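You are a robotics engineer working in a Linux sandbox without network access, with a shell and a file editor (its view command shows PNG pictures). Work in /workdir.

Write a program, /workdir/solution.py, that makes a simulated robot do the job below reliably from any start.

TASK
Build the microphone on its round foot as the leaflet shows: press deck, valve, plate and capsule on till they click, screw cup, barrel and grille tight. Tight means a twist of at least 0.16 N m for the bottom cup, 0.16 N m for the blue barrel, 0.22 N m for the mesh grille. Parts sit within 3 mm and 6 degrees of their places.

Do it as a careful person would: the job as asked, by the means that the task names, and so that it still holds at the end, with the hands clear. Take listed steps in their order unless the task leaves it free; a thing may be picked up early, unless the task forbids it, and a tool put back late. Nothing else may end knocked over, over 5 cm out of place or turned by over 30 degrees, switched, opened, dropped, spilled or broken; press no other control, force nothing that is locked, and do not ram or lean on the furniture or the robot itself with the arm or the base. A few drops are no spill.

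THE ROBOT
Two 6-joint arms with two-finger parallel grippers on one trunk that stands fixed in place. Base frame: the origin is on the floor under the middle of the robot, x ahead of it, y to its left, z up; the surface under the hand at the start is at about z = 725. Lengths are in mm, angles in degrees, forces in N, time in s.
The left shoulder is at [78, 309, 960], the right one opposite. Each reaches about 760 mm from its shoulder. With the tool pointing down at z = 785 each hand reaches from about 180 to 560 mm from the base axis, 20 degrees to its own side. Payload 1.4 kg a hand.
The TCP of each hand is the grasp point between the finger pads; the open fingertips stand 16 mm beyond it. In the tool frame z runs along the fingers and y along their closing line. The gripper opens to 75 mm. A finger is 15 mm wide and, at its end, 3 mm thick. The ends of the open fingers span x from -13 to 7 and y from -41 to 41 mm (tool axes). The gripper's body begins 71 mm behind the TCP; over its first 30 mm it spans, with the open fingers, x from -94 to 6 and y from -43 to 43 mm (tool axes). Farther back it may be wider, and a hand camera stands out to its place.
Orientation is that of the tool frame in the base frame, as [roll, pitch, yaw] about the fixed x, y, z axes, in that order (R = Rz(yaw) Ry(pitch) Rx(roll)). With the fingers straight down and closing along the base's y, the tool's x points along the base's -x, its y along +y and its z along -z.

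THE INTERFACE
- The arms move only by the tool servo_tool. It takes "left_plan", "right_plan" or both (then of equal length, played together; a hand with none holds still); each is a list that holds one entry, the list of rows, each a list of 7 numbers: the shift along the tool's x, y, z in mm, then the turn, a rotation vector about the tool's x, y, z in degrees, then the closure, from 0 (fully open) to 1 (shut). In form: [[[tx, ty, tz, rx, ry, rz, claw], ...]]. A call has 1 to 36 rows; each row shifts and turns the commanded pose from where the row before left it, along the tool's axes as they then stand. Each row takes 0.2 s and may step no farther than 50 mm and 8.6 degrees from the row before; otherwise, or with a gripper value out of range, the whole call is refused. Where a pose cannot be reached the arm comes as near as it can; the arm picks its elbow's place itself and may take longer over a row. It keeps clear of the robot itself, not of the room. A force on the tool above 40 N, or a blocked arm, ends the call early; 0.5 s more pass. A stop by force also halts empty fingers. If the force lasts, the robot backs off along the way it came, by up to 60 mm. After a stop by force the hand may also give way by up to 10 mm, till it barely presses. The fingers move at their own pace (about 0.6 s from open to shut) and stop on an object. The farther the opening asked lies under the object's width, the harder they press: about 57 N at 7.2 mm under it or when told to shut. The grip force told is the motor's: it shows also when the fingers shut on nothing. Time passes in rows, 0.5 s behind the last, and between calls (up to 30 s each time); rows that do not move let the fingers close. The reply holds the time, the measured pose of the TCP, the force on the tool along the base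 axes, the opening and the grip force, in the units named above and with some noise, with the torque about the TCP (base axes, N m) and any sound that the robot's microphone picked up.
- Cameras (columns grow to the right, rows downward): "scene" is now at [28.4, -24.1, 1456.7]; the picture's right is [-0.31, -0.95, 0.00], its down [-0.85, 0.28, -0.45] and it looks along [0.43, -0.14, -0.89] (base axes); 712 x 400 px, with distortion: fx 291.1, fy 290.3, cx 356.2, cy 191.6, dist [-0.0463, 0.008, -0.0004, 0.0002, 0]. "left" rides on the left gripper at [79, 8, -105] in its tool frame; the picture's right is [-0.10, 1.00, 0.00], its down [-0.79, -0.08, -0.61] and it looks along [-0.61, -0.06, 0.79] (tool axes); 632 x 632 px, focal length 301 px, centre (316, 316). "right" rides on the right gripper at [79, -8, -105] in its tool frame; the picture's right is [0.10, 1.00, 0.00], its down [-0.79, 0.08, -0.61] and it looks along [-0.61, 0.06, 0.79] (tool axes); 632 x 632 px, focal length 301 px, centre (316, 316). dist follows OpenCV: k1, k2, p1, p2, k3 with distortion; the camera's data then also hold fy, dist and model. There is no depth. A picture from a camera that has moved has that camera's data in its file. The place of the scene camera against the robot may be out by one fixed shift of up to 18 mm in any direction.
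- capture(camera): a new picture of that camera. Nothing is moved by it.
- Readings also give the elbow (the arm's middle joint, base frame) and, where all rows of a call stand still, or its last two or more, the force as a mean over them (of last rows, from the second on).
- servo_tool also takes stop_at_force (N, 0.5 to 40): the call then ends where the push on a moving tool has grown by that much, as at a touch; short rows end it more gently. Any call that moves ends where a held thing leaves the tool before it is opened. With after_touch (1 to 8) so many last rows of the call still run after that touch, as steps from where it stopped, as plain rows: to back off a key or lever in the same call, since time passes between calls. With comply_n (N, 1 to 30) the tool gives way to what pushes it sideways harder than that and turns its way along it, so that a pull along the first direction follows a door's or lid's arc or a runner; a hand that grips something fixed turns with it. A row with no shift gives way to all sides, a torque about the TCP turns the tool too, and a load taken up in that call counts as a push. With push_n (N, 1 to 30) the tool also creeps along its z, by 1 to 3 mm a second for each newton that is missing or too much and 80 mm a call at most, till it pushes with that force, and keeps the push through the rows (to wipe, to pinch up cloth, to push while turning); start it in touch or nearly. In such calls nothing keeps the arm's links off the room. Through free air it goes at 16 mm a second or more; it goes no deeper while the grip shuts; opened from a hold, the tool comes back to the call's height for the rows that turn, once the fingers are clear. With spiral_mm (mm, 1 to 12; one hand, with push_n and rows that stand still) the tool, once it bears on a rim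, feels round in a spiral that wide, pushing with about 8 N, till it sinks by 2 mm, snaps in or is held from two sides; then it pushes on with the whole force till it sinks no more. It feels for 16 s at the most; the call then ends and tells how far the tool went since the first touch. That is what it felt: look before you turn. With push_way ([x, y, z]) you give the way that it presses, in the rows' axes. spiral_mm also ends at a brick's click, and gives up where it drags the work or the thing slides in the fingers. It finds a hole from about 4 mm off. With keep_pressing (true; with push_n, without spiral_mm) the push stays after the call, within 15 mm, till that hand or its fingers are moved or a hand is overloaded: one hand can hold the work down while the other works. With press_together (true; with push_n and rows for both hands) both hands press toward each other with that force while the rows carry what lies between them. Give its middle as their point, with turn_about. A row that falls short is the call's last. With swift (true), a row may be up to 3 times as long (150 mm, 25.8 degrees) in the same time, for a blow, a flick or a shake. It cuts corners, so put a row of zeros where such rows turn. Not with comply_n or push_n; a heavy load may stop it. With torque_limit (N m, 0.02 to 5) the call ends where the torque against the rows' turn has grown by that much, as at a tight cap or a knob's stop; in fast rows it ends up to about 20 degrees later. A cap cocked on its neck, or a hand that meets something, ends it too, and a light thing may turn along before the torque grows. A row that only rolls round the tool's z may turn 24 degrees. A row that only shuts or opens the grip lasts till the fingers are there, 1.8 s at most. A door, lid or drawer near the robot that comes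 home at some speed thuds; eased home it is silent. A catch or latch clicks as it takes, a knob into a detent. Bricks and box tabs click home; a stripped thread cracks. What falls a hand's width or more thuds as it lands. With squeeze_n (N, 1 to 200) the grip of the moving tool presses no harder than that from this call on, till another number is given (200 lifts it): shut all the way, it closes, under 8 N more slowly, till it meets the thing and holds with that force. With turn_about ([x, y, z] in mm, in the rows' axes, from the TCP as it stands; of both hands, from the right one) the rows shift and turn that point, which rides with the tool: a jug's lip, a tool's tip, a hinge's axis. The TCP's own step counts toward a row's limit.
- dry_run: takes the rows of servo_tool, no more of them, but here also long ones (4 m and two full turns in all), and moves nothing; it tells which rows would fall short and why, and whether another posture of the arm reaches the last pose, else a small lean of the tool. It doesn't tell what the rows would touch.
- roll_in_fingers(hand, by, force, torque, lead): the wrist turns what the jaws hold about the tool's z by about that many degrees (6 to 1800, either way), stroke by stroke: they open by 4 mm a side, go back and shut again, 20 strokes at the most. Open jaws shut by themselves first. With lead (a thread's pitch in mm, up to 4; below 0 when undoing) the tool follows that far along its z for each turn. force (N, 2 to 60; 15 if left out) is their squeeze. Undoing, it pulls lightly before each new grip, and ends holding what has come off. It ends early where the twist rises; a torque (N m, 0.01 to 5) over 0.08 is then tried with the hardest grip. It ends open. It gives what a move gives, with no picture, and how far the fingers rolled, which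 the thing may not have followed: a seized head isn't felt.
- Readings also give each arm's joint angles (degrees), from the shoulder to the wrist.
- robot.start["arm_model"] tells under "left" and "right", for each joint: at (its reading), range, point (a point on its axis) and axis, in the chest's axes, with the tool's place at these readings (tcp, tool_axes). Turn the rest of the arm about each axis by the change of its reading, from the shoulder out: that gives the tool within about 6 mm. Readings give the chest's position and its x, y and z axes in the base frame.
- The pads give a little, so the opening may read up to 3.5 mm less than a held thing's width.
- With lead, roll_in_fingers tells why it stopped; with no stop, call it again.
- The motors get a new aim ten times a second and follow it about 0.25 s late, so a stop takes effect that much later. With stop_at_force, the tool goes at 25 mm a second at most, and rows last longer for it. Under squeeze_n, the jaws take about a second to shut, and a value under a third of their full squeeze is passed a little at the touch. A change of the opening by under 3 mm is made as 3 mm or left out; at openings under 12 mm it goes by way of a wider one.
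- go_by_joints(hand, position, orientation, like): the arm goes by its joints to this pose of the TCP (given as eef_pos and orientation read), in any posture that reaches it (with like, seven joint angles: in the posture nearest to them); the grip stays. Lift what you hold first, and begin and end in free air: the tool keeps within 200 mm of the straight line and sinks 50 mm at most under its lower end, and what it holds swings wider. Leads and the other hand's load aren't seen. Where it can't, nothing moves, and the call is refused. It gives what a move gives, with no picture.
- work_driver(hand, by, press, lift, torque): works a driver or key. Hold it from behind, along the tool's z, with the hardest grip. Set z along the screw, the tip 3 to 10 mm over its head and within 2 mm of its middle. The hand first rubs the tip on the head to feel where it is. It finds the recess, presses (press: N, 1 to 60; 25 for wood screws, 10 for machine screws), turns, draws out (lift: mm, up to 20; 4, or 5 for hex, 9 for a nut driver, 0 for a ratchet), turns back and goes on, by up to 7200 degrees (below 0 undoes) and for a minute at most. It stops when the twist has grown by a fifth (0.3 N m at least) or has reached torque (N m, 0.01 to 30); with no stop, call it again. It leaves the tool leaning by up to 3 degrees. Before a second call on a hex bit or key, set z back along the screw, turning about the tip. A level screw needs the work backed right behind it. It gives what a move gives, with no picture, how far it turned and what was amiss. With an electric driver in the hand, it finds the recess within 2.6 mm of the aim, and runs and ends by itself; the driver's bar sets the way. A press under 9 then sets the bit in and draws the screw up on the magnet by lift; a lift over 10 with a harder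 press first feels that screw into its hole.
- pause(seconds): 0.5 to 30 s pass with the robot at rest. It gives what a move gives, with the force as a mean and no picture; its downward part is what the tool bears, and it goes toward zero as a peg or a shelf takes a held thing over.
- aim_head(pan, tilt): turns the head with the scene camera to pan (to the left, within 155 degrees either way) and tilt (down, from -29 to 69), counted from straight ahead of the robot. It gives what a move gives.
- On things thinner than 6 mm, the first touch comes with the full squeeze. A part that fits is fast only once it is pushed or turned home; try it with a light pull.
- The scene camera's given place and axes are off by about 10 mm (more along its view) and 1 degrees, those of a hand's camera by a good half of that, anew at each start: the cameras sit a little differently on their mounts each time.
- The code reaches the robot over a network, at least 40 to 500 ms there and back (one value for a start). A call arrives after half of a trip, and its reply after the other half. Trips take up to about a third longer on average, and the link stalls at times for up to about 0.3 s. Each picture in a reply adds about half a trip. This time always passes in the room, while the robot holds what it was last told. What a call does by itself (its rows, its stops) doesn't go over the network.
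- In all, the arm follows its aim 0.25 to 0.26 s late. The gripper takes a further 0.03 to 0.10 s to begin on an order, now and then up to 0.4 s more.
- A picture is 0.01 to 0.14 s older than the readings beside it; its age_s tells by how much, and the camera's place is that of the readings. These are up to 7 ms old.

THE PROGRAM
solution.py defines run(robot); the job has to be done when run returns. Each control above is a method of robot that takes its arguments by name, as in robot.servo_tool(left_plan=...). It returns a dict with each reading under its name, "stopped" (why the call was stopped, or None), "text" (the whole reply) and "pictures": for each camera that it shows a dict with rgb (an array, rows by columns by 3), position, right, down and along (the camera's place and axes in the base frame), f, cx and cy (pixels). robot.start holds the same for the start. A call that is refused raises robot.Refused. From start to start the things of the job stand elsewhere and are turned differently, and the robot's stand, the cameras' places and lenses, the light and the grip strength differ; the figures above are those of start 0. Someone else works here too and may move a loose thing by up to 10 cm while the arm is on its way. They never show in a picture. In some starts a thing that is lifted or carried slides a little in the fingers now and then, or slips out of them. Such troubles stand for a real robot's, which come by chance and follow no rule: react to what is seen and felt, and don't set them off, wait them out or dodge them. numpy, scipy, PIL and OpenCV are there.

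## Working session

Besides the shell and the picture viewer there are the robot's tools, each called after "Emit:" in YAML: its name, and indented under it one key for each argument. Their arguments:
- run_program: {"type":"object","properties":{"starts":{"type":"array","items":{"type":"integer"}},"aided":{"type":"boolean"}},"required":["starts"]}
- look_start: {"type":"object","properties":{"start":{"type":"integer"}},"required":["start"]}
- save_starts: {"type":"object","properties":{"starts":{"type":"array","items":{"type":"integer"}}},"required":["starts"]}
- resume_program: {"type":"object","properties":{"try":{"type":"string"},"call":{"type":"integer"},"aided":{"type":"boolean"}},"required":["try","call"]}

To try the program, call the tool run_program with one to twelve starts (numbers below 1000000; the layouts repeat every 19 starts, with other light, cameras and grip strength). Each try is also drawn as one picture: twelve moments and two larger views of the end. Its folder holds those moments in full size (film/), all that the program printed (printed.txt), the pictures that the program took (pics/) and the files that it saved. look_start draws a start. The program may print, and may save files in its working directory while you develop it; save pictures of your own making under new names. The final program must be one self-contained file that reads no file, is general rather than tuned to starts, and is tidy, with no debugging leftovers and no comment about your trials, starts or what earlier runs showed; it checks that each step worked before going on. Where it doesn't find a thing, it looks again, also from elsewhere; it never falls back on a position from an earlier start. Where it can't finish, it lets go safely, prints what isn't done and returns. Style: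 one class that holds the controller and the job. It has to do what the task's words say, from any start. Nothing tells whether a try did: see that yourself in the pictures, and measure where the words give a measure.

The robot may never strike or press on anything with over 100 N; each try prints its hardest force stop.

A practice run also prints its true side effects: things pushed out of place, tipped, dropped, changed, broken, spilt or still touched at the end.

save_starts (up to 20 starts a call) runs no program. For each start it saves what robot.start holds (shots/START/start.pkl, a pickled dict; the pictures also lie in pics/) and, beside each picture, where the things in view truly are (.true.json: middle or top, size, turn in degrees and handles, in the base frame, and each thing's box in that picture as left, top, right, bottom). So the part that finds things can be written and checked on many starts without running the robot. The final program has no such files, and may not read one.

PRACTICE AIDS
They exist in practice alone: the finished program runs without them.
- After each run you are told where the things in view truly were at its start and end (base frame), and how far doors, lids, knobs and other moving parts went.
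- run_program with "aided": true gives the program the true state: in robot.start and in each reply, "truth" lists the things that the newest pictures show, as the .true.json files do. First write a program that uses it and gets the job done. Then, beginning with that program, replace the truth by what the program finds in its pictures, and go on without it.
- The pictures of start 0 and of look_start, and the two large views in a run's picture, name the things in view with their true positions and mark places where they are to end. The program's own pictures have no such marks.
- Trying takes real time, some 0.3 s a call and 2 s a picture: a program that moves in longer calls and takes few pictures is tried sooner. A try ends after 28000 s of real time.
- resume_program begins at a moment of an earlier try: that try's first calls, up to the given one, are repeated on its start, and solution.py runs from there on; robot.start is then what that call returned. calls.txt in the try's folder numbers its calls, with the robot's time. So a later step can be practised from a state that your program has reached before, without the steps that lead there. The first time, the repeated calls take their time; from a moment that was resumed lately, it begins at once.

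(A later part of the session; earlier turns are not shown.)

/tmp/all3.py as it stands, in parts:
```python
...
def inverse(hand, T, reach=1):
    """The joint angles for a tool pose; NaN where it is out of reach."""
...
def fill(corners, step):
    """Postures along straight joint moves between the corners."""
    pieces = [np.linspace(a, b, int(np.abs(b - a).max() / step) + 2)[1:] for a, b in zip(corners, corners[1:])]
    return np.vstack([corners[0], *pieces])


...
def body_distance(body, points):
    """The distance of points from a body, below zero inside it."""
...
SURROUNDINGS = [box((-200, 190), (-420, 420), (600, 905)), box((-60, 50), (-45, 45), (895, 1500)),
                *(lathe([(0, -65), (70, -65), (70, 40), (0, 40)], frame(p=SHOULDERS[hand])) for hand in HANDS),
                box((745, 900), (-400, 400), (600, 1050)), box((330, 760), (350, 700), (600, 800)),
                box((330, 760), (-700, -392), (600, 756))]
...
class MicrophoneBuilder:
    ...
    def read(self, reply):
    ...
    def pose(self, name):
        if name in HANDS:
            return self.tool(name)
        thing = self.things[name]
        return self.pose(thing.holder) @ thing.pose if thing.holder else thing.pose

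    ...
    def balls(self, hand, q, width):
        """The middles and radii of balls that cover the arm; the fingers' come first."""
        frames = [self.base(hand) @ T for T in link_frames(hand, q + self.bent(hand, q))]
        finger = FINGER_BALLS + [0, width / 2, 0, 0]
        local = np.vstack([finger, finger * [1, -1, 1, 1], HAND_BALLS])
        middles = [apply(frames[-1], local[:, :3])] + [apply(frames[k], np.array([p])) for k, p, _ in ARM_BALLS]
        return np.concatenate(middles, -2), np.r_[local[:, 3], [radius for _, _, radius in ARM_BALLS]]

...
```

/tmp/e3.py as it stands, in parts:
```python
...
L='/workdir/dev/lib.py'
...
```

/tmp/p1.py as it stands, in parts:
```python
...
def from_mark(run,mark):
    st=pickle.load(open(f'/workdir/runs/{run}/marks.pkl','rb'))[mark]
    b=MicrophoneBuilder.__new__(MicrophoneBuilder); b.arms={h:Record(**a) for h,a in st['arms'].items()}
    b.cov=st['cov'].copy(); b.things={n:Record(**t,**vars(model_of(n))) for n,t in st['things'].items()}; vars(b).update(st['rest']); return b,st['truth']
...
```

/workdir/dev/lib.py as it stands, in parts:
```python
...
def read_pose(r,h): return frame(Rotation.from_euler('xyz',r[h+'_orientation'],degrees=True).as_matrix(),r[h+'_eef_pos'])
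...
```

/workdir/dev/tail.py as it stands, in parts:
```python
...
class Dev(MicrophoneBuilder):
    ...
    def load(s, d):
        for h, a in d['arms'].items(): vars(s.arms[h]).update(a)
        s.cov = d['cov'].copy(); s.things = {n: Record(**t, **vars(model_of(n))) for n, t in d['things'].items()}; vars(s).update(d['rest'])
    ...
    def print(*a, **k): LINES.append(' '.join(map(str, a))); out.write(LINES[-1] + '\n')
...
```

```bash
cd /workdir; ls runs | tail -15; ls runs/021_start58 | head -20; cat dev/show.sh; cat dev/ed.py; cat dev/lib.py | head -70; cat /tmp/p1.py; cat /tmp/c2.py
```

```text
020_start43
020_start46
020_start50
021_start58
021_start59
021_start63
021_start64
021_start66
021_start67
021_start68
021_start70
021_start71
021_start72
021_start73
021_start74
calls.txt
film
film.png
full.txt
log.pkl
marks.pkl
pics
printed.txt
solution.py
#!/bin/bash
# show.sh RUN FROMMARK [TOMARK] [exclude-regex]
sed -n "/^== $2/,/^== ${3:-NOPE}/p" runs/$1*/full.txt | grep -v "${4:-^   look\|settle\|truth foot}" | sed 's/; the commanded pose is now the measured one//; s/the \(left\|right\) tool went since the first touch/went/; s/stopped in row \([0-9]*\) (\(left\|right\) hand)/row\1/g; s/  */ /g' | cut -c1-${W:-170}
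def sub(f,a,b):
    f='/workdir/src/'+f if '/' not in f else f
    s=open(f).read(); assert a in s,(f,a); assert s.count(a)==1,('ambiguous',f,a); open(f,'w').write(s.replace(a,b,1))
def between(f,a,z,b):
    f='/workdir/src/'+f if '/' not in f else f
    s=open(f).read(); i=s.index(a); j=s.index(z,i) if z else len(s); open(f,'w').write(s[:i]+b+s[j:])
"""loads the sources into one namespace for offline work"""
import glob,pickle,sys,time
from PIL import Image
_src=''.join(open(_f).read() for _f in sorted(glob.glob('/workdir/src/[a-y]_*.py')))
import os; _p=f'/tmp/all{os.getpid()%7}.py'; open(_p,'w').write(_src); exec(compile(_src,_p,'exec'))
np.set_printoptions(precision=2, suppress=True, linewidth=200)
def sheet(ims,n,path='/tmp/a.png'):
    ims=list(ims)
    while len(ims)%n: ims.append(np.zeros_like(ims[0]))
    Image.fromarray(np.vstack([np.hstack(ims[i:i+n]) for i in range(0,len(ims),n)])).save(path)
def zoom(v,items,c,r,out=400,gamma=0.7,text='',blockers=()):
    z=out/(2*r); o=np.array(c)-r
    M=np.array([[z,0,(.5-o[0])*z-.5],[0,z,(.5-o[1])*z-.5]])
    im=cv2.warpAffine((255*(v.rgb/255.)**gamma).astype(np.uint8),M,(out,out),flags=cv2.INTER_CUBIC)
    for k,(sh,T) in enumerate(items):
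        P,D,W=visible_edges(v,sh,T,[b for j,b in enumerate(items) if j!=k]+list(blockers))
        for u in (project(v,apply(T,P))-o+.5)*z-.5:
            if 0<=u[0]<out-1 and 0<=u[1]<out-1: im[int(u[1]+.5):int(u[1]+.5)+1+(z>3),int(u[0]+.5):int(u[0]+.5)+1+(z>3)]=[(255,0,255),(0,255,0),(0,255,255)][k%3]
    im=np.ascontiguousarray(im[::-1,::-1])
    if text: cv2.putText(im,text,(3,14),0,.45,(0,0,0),3); cv2.putText(im,text,(3,14),0,.45,(255,255,0),1)
    return im
def view_of(pic): return make_view(pic['rgb'],pic['f'],np.array([pic['cx'],pic['cy']])-.5)
def read_pose(r,h): return frame(Rotation.from_euler('xyz',r[h+'_orientation'],degrees=True).as_matrix(),r[h+'_eef_pos'])
FULL={'foot':'round microphone foot','cup':'bottom cup','transformer':'copper transformer','deck':'valve deck','valve':'slim glass valve','barrel':'blue barrel','plate':'capsule plate','capsule':'gold capsule','ring':'red trim ring','grille':'mesh grille','windscreen':'yellow windscreen','card':'green circuit card','board':'microphone parts board'}
HEIGHT=dict(foot=49,cup=28,transformer=22,deck=30,valve=42,barrel=108,plate=23,capsule=40,ring=9,grille=66,windscreen=54,card=60,board=24)
import json
def truth_of(s):
    d={}
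    for c in ['scene','left','right']:
        for t in json.load(open(f'/workdir/shots/{s}/pics/000_{c}.true.json'))['things']: d.setdefault(t['name'],t)
    return {n:d[f] for n,f in FULL.items() if f in d}
def true_pose(n,t):
    R=turn('z',t['yaw']+(90 if n in('board','barrel') else 0))@turn('x',t['tilt'])
    return frame(R,t['centre'])@rise(-HEIGHT[n]/2)
def survey_of(s,cls=None):
    f=sorted(glob.glob(f'/workdir/runs/0[01][0-9]_start{s}/log.pkl')); f=[x for x in f if x.split('/')[-2][:3] in('008','009','010')][0]
    L=pickle.load(open(f,'rb'))
    class R: start=L[0][2]
    b=(cls or MicrophoneBuilder)(R); views=[]; T={}
    for n,k,o,st in L:
        for t in o.get('truth',[]): T[t['name']]=t
        if n=='capture': views.append(b.view_of(k['camera'],o['pictures'][k['camera']]))
        else: b.read(o)
        if len(views)==8: break
    return b,views,{n:T[f] for n,f in FULL.items() if f in T}
def true_pose2(n,t):
    if n=='barrel' and t['tilt']>60: return frame(turn('z',t['yaw'])@turn('y',90),t['centre'])@rise(-54)
    return true_pose(n,t)
SURV=[s for s in range(19) if glob.glob(f'/workdir/runs/008_start{s}')+glob.glob(f'/workdir/runs/009_start{s}')+glob.glob(f'/workdir/runs/010_start{s}')]
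def plot(series,w=300,h=300,title='',lim=None,dots=False):
    im=np.full((h,w,3),255,np.uint8); P=np.vstack(series); lo,hi=(P.min(0),P.max(0)) if lim is None else map(np.array,lim)
    f=lambda p:((np.array(p)-lo)/(hi-lo+1e-9)*[w-20,-(h-20)]+[10,h-10])
    for a in (0,1):
        st=10**np.floor(np.log10((hi-lo)[a]+1e-9)); st=st/2 if (hi-lo)[a]/st<3 else st
        for v in np.arange(np.ceil(lo[a]/st)*st,hi[a]+1e-9,st):
            p0,p1=lo.astype(float).copy(),hi.astype(float).copy(); p0[a]=p1[a]=v
            cv2.line(im,tuple(f(p0).astype(int)),tuple(f(p1).astype(int)),(215,215,215),1); cv2.putText(im,f'{v:g}'[:5],tuple((f(p0)+[1,-1]).astype(int)),0,.3,(90,90,90),1)
    C=[(255,0,0),(0,150,0),(0,0,255),(200,120,0),(200,0,200),(0,170,170),(0,0,0),(130,130,130),(120,60,0),(100,100,255)]
    for k,s in enumerate(series):
        if dots:
            for p in f(s): cv2.circle(im,tuple(p.astype(int)),2,C[k%10],-1)
        else: cv2.polylines(im,[(f(s)*16).astype(np.int32)],False,C[k%10],1,cv2.LINE_AA,4)
    cv2.putText(im,title,(30,12),0,.42,(0,0,0),1); return im
class Pic(dict):
    def __missing__(s,k): return np.array(Image.open(s['path']).convert('RGB'))
def load_log(run):
    f=glob.glob(f'/workdir/runs/{run}*/log.pkl')[0]; L=pickle.load(open(f,'rb'))
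    files=[x for x in sorted(glob.glob(f[:-7]+'pics/*.png'),key=lambda x:int(x.split('/')[-1].split('_')[0])) if '/000_' not in x]
    caps=[x for x in L if x[0]=='capture']
    for x,p in zip(caps[::-1],files[::-1]):
exec(open('/workdir/dev/lib.py').read())
def from_mark(run,mark):
    st=pickle.load(open(f'/workdir/runs/{run}/marks.pkl','rb'))[mark]
    b=MicrophoneBuilder.__new__(MicrophoneBuilder); b.arms={h:Record(**a) for h,a in st['arms'].items()}
    b.cov=st['cov'].copy(); b.things={n:Record(**t,**vars(model_of(n))) for n,t in st['things'].items()}; vars(b).update(st['rest']); return b,st['truth']
if __name__=='__main__':
  for s in (64,74):
    b,T=from_mark(f'021_start{s}','deck_done')
    P=b.pose('valve'); print(s,'valve',b.middle('valve'),'axis',P[:3,2],T[FULL['valve']]['centre'],T[FULL['valve']]['tilt'],'stand',b.middle('stand'),b.things['stand'].lost)
    print({n:int(length(b.middle(n)-b.middle('valve'))) for n in b.things})
    pk=b.picks('valve',P); print(len(pk),[(p.hand[0],int(p.kind[1]),p.slant,int(p.cost)) for p in pk[:12]])
    for p in pk[:3]: print(b.seat_strain('valve',p.hand,p.grasp).min())
exec(open('/workdir/dev/lib.py').read())
yaws=np.arange(0,360,5)
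def scan(b,v):
    seen=inv(b.camera(v))@b.pose('deck'); bl=b.blockers(v,'deck'); out=[]
    for a in yaws:
        T=seen@spin(a)
        P,D,W=visible_edges(v,SHAPES['deck'],T,bl)
        k=P[:,2]>15.6
        S=apply(T,P[k]); N=edge_normals(S,D[k]@T[:3,:3].T)
        out.append(map_scores(v,project(v,S),N,1)@W[k]/(W[k].sum()+10))
    return np.array(out)
for s in (58,64,67,68,71,72,74):
    L=load_log(f'021_start{s}'); M=pickle.load(open(f'/workdir/runs/021_start{s}/marks.pkl','rb'))
    c1=M['deck_left']['call']; c0=M['deck_held']['call']
    caps=[i for i in range(c0-25,c1+1) if L[i][0]=='capture']
    caps=[i for i in caps if i<=c0][-3:]+caps[-2:]
    T={}; res=[]; tot=0
    for i,(n,k,o,st) in enumerate(L[:c1+1]):
        for t in o.get('truth',[]): T[t['name']]=t
        if i in caps:
            b,v,o=state_at(L,i)
            b.observe(v,v.hand)
            for n in b.fitted+['deck']: b.observe(v,n)
            t0=time.process_time(); sc=scan(b,v); dt=time.process_time()-t0
            e=(heading(b.pose('deck')[:3,0])+yaws-T[FULL['deck']]['yaw']+180)%360-180
            res.append(f"{v.hand[0]} {e[sc.argmax()]:4.0f} {sc[np.abs(e)<8].max():.2f}/{sc[np.abs(e)>15].max():.2f}")
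    print(s,' | '.join(res),'%.1fs'%dt,flush=True)
```

```bash
cd /workdir; cat src/b_solid.py; cat dev/fake.py
```

```text
# ---------------------------------------------------------------- solid models

CELL = 0.25


def lathe(profile, pose=np.eye(4), clear=False, shows=True):
    """A turned body. Its profile lists radius, height and how well a crease there shows."""
    corners = np.array([(*v, 1)[:3] for v in profile], float)
    steps = np.roll(corners[:, :2], -1, 0) - corners[:, :2]
    normals = unit(steps[:, ::-1] * [1, -1])
    rings, sides = [], []
    for k, corner in enumerate(corners):
        if corner[0] > 0:
            n = int(np.clip(corner[0] * 4, 12, 140))
            angles = (np.arange(n) + 0.37 * k) * 2 * np.pi / n
            rings.append(np.c_[angles, np.tile([*corner, *normals[k - 1], *normals[k]], (n, 1))])
        if normals[k, 0] > 0.05:
            n = max(1, int(length(steps[k]) / 1.6))
            along = np.outer((np.arange(n) + 0.5) / n, steps[k])
            sides.append(np.c_[corner[:2] + along, np.tile(normals[k], (n, 1))])
    radius, low, high = corners[:, 0].max(), corners[:, 1].min(), corners[:, 1].max()
    inside = np.zeros((int((high - low + 16) / CELL), int((radius + 8) / CELL)), np.uint8)
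    polygon = np.round((corners[:, :2] - [0, low - 8]) / CELL * 16 - 8).astype(np.int32)
    cv2.fillPoly(inside, [polygon], 1, shift=4)
    field = (cv2.distanceTransform(1 - inside, cv2.DIST_L2, 5) - cv2.distanceTransform(inside, cv2.DIST_L2, 5))
    return Record(planes=None, pose=pose, back=inv(pose), rings=np.vstack(rings), sides=np.vstack(sides),
                  field=(field + inside) * CELL, low=low - 8, clear=clear, shows=shows,
                  middle=apply(pose, UP * (low + high) / 2), radius=np.hypot(radius, (high - low) / 2))


def convex(corners, crease=1.0, shows=True, step=1.6):
    """The convex body spanned by the corners. One that doesn't show only hides what lies behind it."""
    corners = np.array(corners, float)
    hull = ConvexHull(corners)
    edges = []
    for i, j in ((i, j) for i, near in enumerate(hull.neighbors) for j in near if i < j):
        a, b = corners[np.intersect1d(hull.simplices[i], hull.simplices[j])]
        angle, n = lean(hull.equations[i, :3], hull.equations[j, :3]), max(1, int(length(b - a) / step))
        if angle > 0.5:
            points = a + np.outer((np.arange(n) + 0.5) / n, b - a)
            edges.append(np.c_[points, np.tile([*unit(b - a), i, j, crease * (angle > 30)], (n, 1))])
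    middle = (corners.min(0) + corners.max(0)) / 2
    return Record(planes=hull.equations, edges=np.vstack(edges), clear=False, shows=shows,
                  middle=middle, radius=length(corners - middle).max())


def box(xs, ys, zs, **options):
    return convex([(x, y, z) for x in xs for y in ys for z in zs], **options)


def body_distance(body, points):
    """The distance of points from a body, below zero inside it."""
    if body.planes is not None:
        return (points @ body.planes[:, :3].T + body.planes[:, 3]).max(-1)
    local = points @ body.back[:3, :3].T + body.back[:3, 3]
    row, column = (local[..., 2] - body.low) / CELL, np.hypot(local[..., 0], local[..., 1]) / CELL
    i, j = np.clip(row, 0, len(body.field) - 1), np.minimum(column, body.field.shape[1] - 1)
    return body.field[i.astype(int), j.astype(int)] + np.hypot(row - i, column - j) * CELL


def body_edges(body, eye):
    """The points, directions and weights of the creases and contours that a body turns to the eye."""
    if body.planes is not None:
        facing = body.planes[:, :3] @ eye + body.planes[:, 3] > 0
        first, second = facing[body.edges[:, 6:8].astype(int)].T
        return body.edges[:, :3], body.edges[:, 3:6], np.where(first != second, 1, first * body.edges[:, 8])
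    x, y, height = apply(body.back, eye)
    angle, r, z, crease, r0, z0, r1, z1 = body.rings.T
    c, s = np.cos(angle), np.sin(angle)
    out = x * c + y * s - r
    first, second = r0 * out + z0 * (height - z) > 0, r1 * out + z1 * (height - z) > 0
    edges = [np.c_[r * c, r * s, z, -s, c, 0 * s, np.where(first != second, 1, first * crease)]]
    r, z, nr, nz = body.sides.T
    grazing = (nr * r + nz * (z - height)) / (nr * np.hypot(x, y) + 1e-9)
    for side in (-1, 1):
        angle = np.arctan2(y, x) + side * np.arccos(np.clip(grazing, -1, 1))
        c, s = np.cos(angle), np.sin(angle)
        edges.append(np.c_[r * c, r * s, z, -nz * c, -nz * s, nr, np.abs(grazing) < 1])
    edges = np.vstack(edges)
    return apply(body.pose, edges[:, :3]), edges[:, 3:6] @ body.pose[:3, :3].T, edges[:, 6]


def hidden(shape, points, eye, margin=-0.15):
    """Which points the bodies of a shape, flat ones grown by a margin, hide from the eye."""
    rays, result = unit(eye - points), np.zeros(len(points), bool)
    for body in shape:
        nearest = ((body.middle - points) * rays).sum(1)
        chord = body.radius ** 2 - ((points + nearest[:, None] * rays - body.middle) ** 2).sum(1)
        k = np.flatnonzero((chord > 0) & (nearest > -body.radius) & ~result)
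        if body.clear or not len(k):
            continue
        if body.planes is not None:
            slope = rays[k] @ body.planes[:, :3].T + 1e-9
            meet = -(points[k] @ body.planes[:, :3].T + body.planes[:, 3] - margin) / slope
            leave = np.minimum(np.where(slope > 0, meet, np.inf).min(1), length(eye - points[k]))
            result[k] = np.where(slope < 0, meet, 0).max(1).clip(0) < leave
        else:
            enter, leave = (nearest[k] - np.sqrt(chord[k])).clip(0), nearest[k] + np.sqrt(chord[k])
            ahead = enter[:, None] + np.outer(leave - enter, np.linspace(0.06, 1, 40) ** 1.6)
            result[k] = body_distance(body, points[k, None] + ahead[..., None] * rays[k, None]).min(1) < -0.2
    return result


def outline(shape, eye):
    """The edges of a shape that can be seen from the eye."""
    points, directions, weights = map(np.concatenate, zip(*(body_edges(b, eye) for b in shape if b.shows)))
    k = np.flatnonzero(weights > 0)
    k = k[~hidden(shape, points[k], eye)]
    return points[k], directions[k], weights[k]

"""kinematic stand-in that only catches typos and unreachable poses: fake.py START..."""
exec(open('/workdir/dev/lib.py').read())
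class Fake:
    class Refused(Exception): pass
    def __init__(s,n=0):
        s.start=pickle.load(open(f'/workdir/shots/0/start.pkl','rb'))
        s.st={k:v for k,v in s.start.items() if k not in('arm_model','truth','pictures')}; s.T={h:read_pose(s.start,h) for h in HANDS}; s.name='foot'; s.n=0; s.calls=0
    def out(s,dt,**k):
        for h in HANDS:
            T=s.T[h]; s.st[h+'_eef_pos']=list(T[:3,3]); s.st[h+'_orientation']=list(Rotation.from_matrix(T[:3,:3]).as_euler('xyz',degrees=True))
        s.st['time']=round(s.st['time']+dt,1); s.calls+=1; return dict(s.st,**k)
    def servo_tool(s,**k):
        for h in HANDS:
            if h+'_plan' in k:
                rows=k[h+'_plan'][0]; assert 1<=len(rows)<=36
                if 'torque_limit' in k:
                    s.n+=1
                    if s.n%3==0: return s.out(1,stopped='torque')
                for r in rows:
                    assert length(r[:3])<=50 and length(r[3:6])<=8.6 and 0<=r[6]<=1,r
                    T=s.T[h]@nudge(np.r_[r[:3],np.radians(r[3:6])])
                    if joint_room(inverse(h,T))<-1: print('FAKE: short',inverse(h,T)); return s.out(1,stopped='x')
                    s.T[h]=T
                s.st[h+'_gripper_width']=max(75*(1-r[6]),PARTS[s.name].width if r[6]==1 else 0)
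        return s.out(.2*len(rows)+.7,**({'heard':'snap'} if s.b.arms[h].load<-12 or s.b.arms[OTHER[h]].load<-12 else {}))
    def go_by_joints(s,hand,position,orientation,like):
        s.T[hand]=frame(Rotation.from_euler('xyz',orientation,degrees=True).as_matrix(),position); return s.out(1)
class B(MicrophoneBuilder):
    def lead(s,h,q,w): return np.zeros(6)
    def look(s,hand,*n): return Record(found=dict.fromkeys(s.things,1))
    def press(s,name):
        MicrophoneBuilder.press(s,name); assert s.fast
    def sight(s,h,n): return True
    def survey(s):
        _,_,T=surveyed(s.no)
        for n in FULL:
            if n in T: s.set_thing(n,true_pose2(n,T[n]),spread(1,1))
            else: s.set_thing(n,frame(p=(450+len(s.things)*3,-300+40*len(s.things),737)),spread(1,1))
        s.set_thing('rack',s.pose('card'),spread(1,1))
    def pinch(s,name,p): s.robot.name=name; MicrophoneBuilder.pinch(s,name,p)
    def plan(s,name,*a):
        t=time.process_time(); p,to=MicrophoneBuilder.plan(s,name,*a); s.txt.append(f"{name[:4]}:{p.hand[0]}{p.slant:.0f}"+('' if to is None else '^' if to[2,2]>.9 else '_')); return p,to
    def tighten(s,h): MicrophoneBuilder.tighten(s,h); return True
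    def stroke_done(s,name,t):
        if s.robot.n%3==2: s.txt.append(f'({t:.0f})')
    def screw(s,name):
        MicrophoneBuilder.screw(s,name); s.lean_on(s.things[name].holder,0); s.things[name].pose=inv(s.tool(s.things[name].holder))@s.seat(name)
for no in map(int,sys.argv[1:]):
    f=Fake(); b=f.b=B(f); b.no=no; b.txt=[]; t0=time.time(); b.build(); print(no,' '.join(b.txt),'| sim',f.st['time'],'calls',f.calls,'cpu %.0f'%(time.time()-t0),flush=True)
```

```bash
cd /workdir; cp -r src /tmp/src021; cat > /tmp/r2.py <<'E'
exec(open('/workdir/dev/lib.py').read())
import re
for f in sorted(glob.glob('/workdir/runs/02[01]_*/log.pkl')):
    try: L=pickle.load(open(f,'rb'))
    except Exception: continue
    for i,(n,k,o,st) in enumerate(L):
        if 'out of reach' in o.get('text',''):
            h='left' if 'left_plan' in k else 'right'
            m=re.search(r'out of reach.*',o['text']).group(0)[:150]
            ap=None
            print(f.split('/')[-2],i,h,len(k[h+'_plan'][0]),'rows',m,'|',inverse(h,read_pose(o,h)).round(), 'dt',round(o['time']-L[i-1][2].get('time',0),1))
E
OMP_NUM_THREADS=1 python /tmp/r2.py | cut -c1-260 | head -30; cat dev/resurvey.py
```

```text
020_start38 61 left 25 rows out of reach, approached as far as the arm can: row 12 (row 12: the arm would meet the other arm; short by 7.0 mm and 1.0 degrees) | [-48.  32.  16.   8.  -8.   9.] dt 3.5
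020_start46 35 left 7 rows out of reach, approached as far as the arm can: row 5 (row 5: the arm would meet the robot's body; short by 5.0 mm and 0.0 degrees) | [-20. -21.  51.  45.   5. -19.] dt 54.7
020_start46 50 right 9 rows out of reach, approached as far as the arm can: row 5 (row 5: the arm would meet the robot's body; short by 11.0 mm and 5.0 degrees) | [ 14. -19.  49.  45.  -0.   1.] dt 82.3
020_start46 53 right 6 rows out of reach, approached as far as the arm can: row 2 (row 2: the arm would meet the robot's body; short by 12.0 mm and 4.0 degrees) | [ 13. -23.  48.  51.   1.  -3.] dt 1.4
020_start50 814 left 6 rows out of reach, approached as far as the arm can: row 4 (row 4: the arm would meet the robot's body; short by 5.0 mm and 1.0 degrees) | [ -7. -20.  50.  43.   3.  -8.] dt 1584.3
020_start50 817 left 5 rows out of reach, approached as far as the arm can: row 3 (row 3: the arm would meet the robot's body; short by 4.0 mm and 0.0 degrees) | [ -5. -21.  50.  46.   2.  -7.] dt 1.5
021_start59 349 left 1 rows out of reach, approached as far as the arm can: row 1 (row 1: the arm would meet the other arm; short by 8.0 mm and 1.0 degrees) | [-54.  32. -10.  62.  -3.  -0.] dt 0.8
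021_start64 115 left 20 rows out of reach, approached as far as the arm can: row 14 (row 14: the arm would meet the robot's body; short by 1.0 mm and 7.0 degrees) | [-65.  40.   4.  40.  -0.  65.] dt 5.6
021_start64 207 left 17 rows out of reach, approached as far as the arm can: row 11 (row 11: the arm would meet the robot's body; short by 1.0 mm and 7.0 degrees) | [-65.  40.   5.  40.   0.  64.] dt 4.1
021_start64 225 left 10 rows out of reach, approached as far as the arm can: row 4 (row 4: the arm would meet the robot's body; short by 1.0 mm and 7.0 degrees) | [-65.  41.   2.  41.   1.  54.] dt 1.4
021_start64 319 left 18 rows out of reach, approached as far as the arm can: row 11 (row 11: the arm would meet the robot's body; short by 0.0 mm and 4.0 degrees) | [-65.  40.   4.  40.   1.  62.] dt 3.0
021_start64 337 left 10 rows out of reach, approached as far as the arm can: row 4 (row 4: the arm would meet the robot's body; short by 1.0 mm and 7.0 degrees) | [-64.  41.   3.  41.   1.  54.] dt 1.4
021_start64 485 left 17 rows out of reach, approached as far as the arm can: row 11 (row 11: the arm would meet the robot's body; short by 1.0 mm and 7.0 degrees) | [-65.  40.   5.  39.   0.  62.] dt 3.8
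021_start67 88 left 17 rows out of reach, approached as far as the arm can: row 11 (row 11: the arm would meet the robot's body; short by 1.0 mm and 7.0 degrees) | [-63.  37.  10.  43.  -0.  62.] dt 3.1
021_start67 259 left 14 rows out of reach, approached as far as the arm can: row 7 (row 7: the arm would meet the robot's body; short by 0.0 mm and 4.0 degrees) | [-62.  38.   9.  43.  -1.  52.] dt 2.7
021_start67 334 left 16 rows out of reach, approached as far as the arm can: row 9 (row 9: the arm would meet the robot's body; short by 0.0 mm and 3.0 degrees) | [-63.  37.  11.  42.  -1.  61.] dt 3.4
021_start67 352 left 10 rows out of reach, approached as far as the arm can: row 4 (row 4: the arm would meet the robot's body; short by 1.0 mm and 7.0 degrees) | [-62.  38.   9.  43.  -1.  54.] dt 1.6
021_start70 448 left 2 rows out of reach, approached as far as the arm can: row 2 (row 2: the arm would meet the robot's body; short by 7.0 mm and 1.0 degrees) | [-63.  41.   5.  43.   2.  70.] dt 1.1
021_start70 457 left 2 rows out of reach, approached as far as the arm can: row 1 (row 1: the arm would meet the robot's body; short by 9.0 mm and 2.0 degrees) | [-64.  41.   5.  44.   2.  78.] dt 1.0
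021_start70 458 left 6 rows out of reach, approached as far as the arm can: row 1 (row 1: the arm would meet the robot's body; short by 5.0 mm and 3.0 degrees) | [-64.  41.   5.  44.   2.  78.] dt 0.9
021_start71 180 left 16 rows out of reach, approached as far as the arm can: row 10 (row 10: the arm would meet the robot's body; short by 1.0 mm and 7.0 degrees) | [-64.  40.   5.  43.  -1.  62.] dt 4.2
021_start71 270 left 17 rows out of reach, approached as far as the arm can: row 10 (row 10: the arm would meet the robot's body; short by 0.0 mm and 5.0 degrees) | [-64.  40.   5.  44.  -1.  62.] dt 4.2
021_start73 71 left 19 rows out of reach, approached as far as the arm can: row 14 (row 14: the arm would meet the robot's body; short by 1.0 mm and 7.0 degrees) | [-64.  39.   7.  43.   1.  71.] dt 4.1
021_start73 238 left 18 rows out of reach, approached as far as the arm can: row 12 (row 12: the arm would meet the robot's body; short by 1.0 mm and 3.0 degrees) | [-64.  39.   7.  43.   0.  70.] dt 4.8
021_start73 366 left 16 rows out of reach, approached as far as the arm can: row 11 (row 11: the arm would meet the robot's body; short by 1.0 mm and 4.0 degrees) | [-63.  39.   7.  43.   0.  71.] dt 4.7
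exec(open('/workdir/dev/lib.py').read())
import resource
def resurvey(run,cls=MicrophoneBuilder):
    L=load_log(run)
    class R: start=L[0][2]
    b=cls(R); views=[]; T={}
    for n,k,o,st in L[1:]:
        for t in o.get('truth',[]): T[t['name']]=t
        if n=='capture': views.append(b.view_of(k['camera'],o['pictures'][k['camera']]))
        else: b.read(o)
        if len(views)==12: break
    del L
    t0=time.process_time()
    for hand in HANDS: b.find_fingers([v for v in views if v.hand==hand][1::3])
    assert b.find_board(views); out=[]
    for name in LOOKS: r=b.find(name,views); out.append((name,r,b.last_score))
    off=true_pose('board',T[FULL['board']])@inv(b.pose('board')) if FULL['board'] in T else np.eye(4)
    print(run,' '.join(f"{n[:4]}{s*100:.0f}{'' if r else '!'}"+(f"/{length(apply(off,b.middle(n))-T[FULL[n]]['centre']):.0f}" if FULL.get(n) in T else '') for n,r,s in out),'cpu %.0f'%(time.process_time()-t0),flush=True)
    return b,views,T
if __name__=='__main__':
    for run in sys.argv[1:]: resurvey(run)
```

```bash
cd /workdir; cat > /tmp/r4.py <<'E'
exec(open('/tmp/p1.py').read().split("if __name__")[0])
for s in (58,59,64,67,70,71,73):
    run=f'021_start{s}'
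    L=pickle.load(open(f'/workdir/runs/{run}/log.pkl','rb')); M=pickle.load(open(f'/workdir/runs/{run}/marks.pkl','rb'))
    if 'cup_in' not in M: continue
    b,_=from_mark(run,'cup_in'); h=b.things['cup'].holder; out=[]
    for i in range(M['cup_in']['call'],M.get('cup_done',M['cup_in'])['call']):
        n,k,o,st=L[i]
        if n=='servo_tool' and h+'_plan' in k and len(k[h+'_plan'][0])>8 and k[h+'_plan'][0][0][6]<1:
            q=inverse(h,read_pose(o,h)); q0=inverse(h,read_pose(L[i-1][2],h)) if h+'_eef_pos' in L[i-1][2] else q
            P=fill([q0,q],5); m,r=b.balls(h,P,47); d=body_distance(SURROUNDINGS[0],m)-r; j=np.unravel_index(d.argmin(),d.shape)
            out.append(f'{q0[5]:.0f}>{q[5]:.0f}: {d.min():.0f} b{j[1]-d.shape[1]}')
    print(s,h,b.pose('foot')[:2,3].round(),out[:5]); del L
E
OMP_NUM_THREADS=1 python /tmp/r4.py; W=150 dev/show.sh 021_start58 barrel_in barrel_done | head -40
```

```text
58 left [280. -32.] ['107>-33: -12 b-24', '106>-34: -12 b-24', '104>-35: -14 b-24', '103>-36: -13 b-24', '0>0: 90 b-51']
59 left [281. -28.] ['110>-30: -9 b-24', '109>-31: -10 b-24', '109>-32: -11 b-24', '108>-32: -10 b-24', '107>-33: -11 b-24']
64 left [277. -38.] ['0>0: 91 b-51']
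67 left [260.  -4.] ['-0>-0: 87 b-51']
70 left [282. -30.] ['104>-35: -10 b-24', '108>-32: -11 b-24', '0>0: 95 b-51']
71 left [267. -34.] ['0>0: 89 b-51']
73 left [271. -29.] ['-0>-0: 93 b-51']
== barrel_in call 890 t 1342.1
 rel dipped barrel [-0.73 -4.22 25.03] tilt [-1.05 0.43] t 1357.9 F [-3.7 3.4 8.8] [-0.06, -0.14, 0.03] w 46.0
 rel dipped barrel [-0.21 -2.02 12.22] tilt [-1.09 1.36] t 1376.7 F [-1.3 -2.3 0.6] [-0.06, 0.05, 0.03] w 46.0
 rel entered barrel [-0.56 -1.65 11.97] tilt [-1.09 1.42] t 1376.7 F [-1.3 -2.3 0.6] [-0.06, 0.05, 0.03] w 46.0
== barrel_in call 918 t 1376.7
 rel pre-wiggle barrel [-0.71 -1.72 4.15] tilt [-1.91 1.44] t 1379.6 F [-4.2 -1.4 4.5] [-0.05, -0.65, 0.05] w 46.2
 rel wiggled barrel [-0.31 -2. 3.86] tilt [-1.95 1.46] t 1383.9 F [-3.8 -0.3 6. ] [-0.3, -0.74, 0.0] w 46.2
 rel stroke 2 lag 0.1 barrel [-1.23 -0.7 2.39] tilt [-0.6 -0.33] t 1385.9 F [ 2.6 -4.3 6. ] [0.15, 0.28, 0.06] w 46.0
 grip l (59,) 59.0 0.0 t 1387.8
 grip l (0,) 46.2 59.0 t 1394.4
 rel stroke 3 lag -0.4 barrel [-0.35 0.17 4.72] tilt [-0.45 -0. ] t 1396.8 F [-3.4 5. 6.1] [-0.3, -0.35, 0.07] w 46.2
 grip l (59,) 59.2 0.0 t 1398.7
 grip l (0,) 46.2 59.0 t 1404.0
 rel stroke 2 lag -0.0 barrel [-1.36 0.33 2.85] tilt [-0.06 -0.06] t 1406.4 F [-2.3 3.2 6.5] [-0.02, -0.14, 0.08] w 46.2
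 grip l (59,) 59.2 0.1 t 1409.0
 grip l (0,) 46.2 59.7 t 1415.6
 rel stroke 2 lag -0.4 barrel [-0.5 0.24 1.37] tilt [-0.59 -0.27] t 1417.9 F [-3.7 4.4 5.7] [-0.24, -0.04, 0.06] w 46.2
 grip l (59,) 59.2 0.1 t 1420.0
 grip l (0,) 46.0 58.2 t 1424.1
 rel stroke 2 lag 0.0 barrel [-1.13 -0.47 2.71] tilt [-0. 0.03] t 1426.4 F [-2.9 2.9 5.5] [0.09, -0.02, 0.1] w 46.0
 grip l (59,) 59.0 0.0 t 1428.5
 grip l (0,) 46.0 58.2 t 1435.1
 rel stroke 3 lag -0.6 barrel [-0.25 1.42 5.5 ] tilt [-0.27 -0.31] t 1437.5 F [-4.3 4.4 7. ] [-0.37, -0.34, 0.09] w 45.8
 grip l (59,) 58.8 0.0 t 1439.9
 grip l (0,) 45.8 59.3 t 1446.5
 rel stroke 149 lag 0.9 barrel [3.46 1.9 1.43] tilt [ 0.31 -0.15] t 1453.2 F [ 0.6 -3.4 5.7] [-0.2, -0.28, 0.05] w 45.8
 grip l (59,) 58.8 0.6 t 1455.1
 grip l (0,) 45.8 58.6 t 1465.5
 rel stroke 149 lag 1.0 barrel [2.94 1.88 2.33] tilt [ 0.37 -0.25] t 1472.1 F [ 0.1 -4.6 6.5] [0.0, -0.13, 0.09] w 45.8
 grip l (59,) 58.8 0.3 t 1474.0
 grip l (0,) 46.2 58.8 t 1484.6
 rel stroke 149 lag 1.1 barrel [3.12 1.84 1.86] tilt [ 0.32 -0.27] t 1491.2 F [ 0.7 -4.1 5.3] [-0.13, -0.26, 0.07] w 46.2
 grip l (59,) 59.2 0.4 t 1493.2
 grip l (0,) 46.0 58.9 t 1504.1
 rel stroke 149 lag 0.8 barrel [3.57 2.24 0.21] tilt [ 0.26 -0.52] t 1510.7 F [ 0. -4.5 5.7] [-0.03, -0.24, 0.08] w 45.8
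 grip l (59,) 58.8 0.6 t 1512.6
 grip l (0,) 45.8 58.6 t 1521.9
 rel stroke 149 lag 0.8 barrel [ 3. 1.05 -0.26] tilt [0.56 0.19] t 1528.5 F [ 1.2 -4.4 4.8] [0.04, -0.04, 0.09] w 45.8
 grip l (59,) 58.8 0.0 t 1530.8
 grip l (0,) 46.0 59.0 t 1541.6
```

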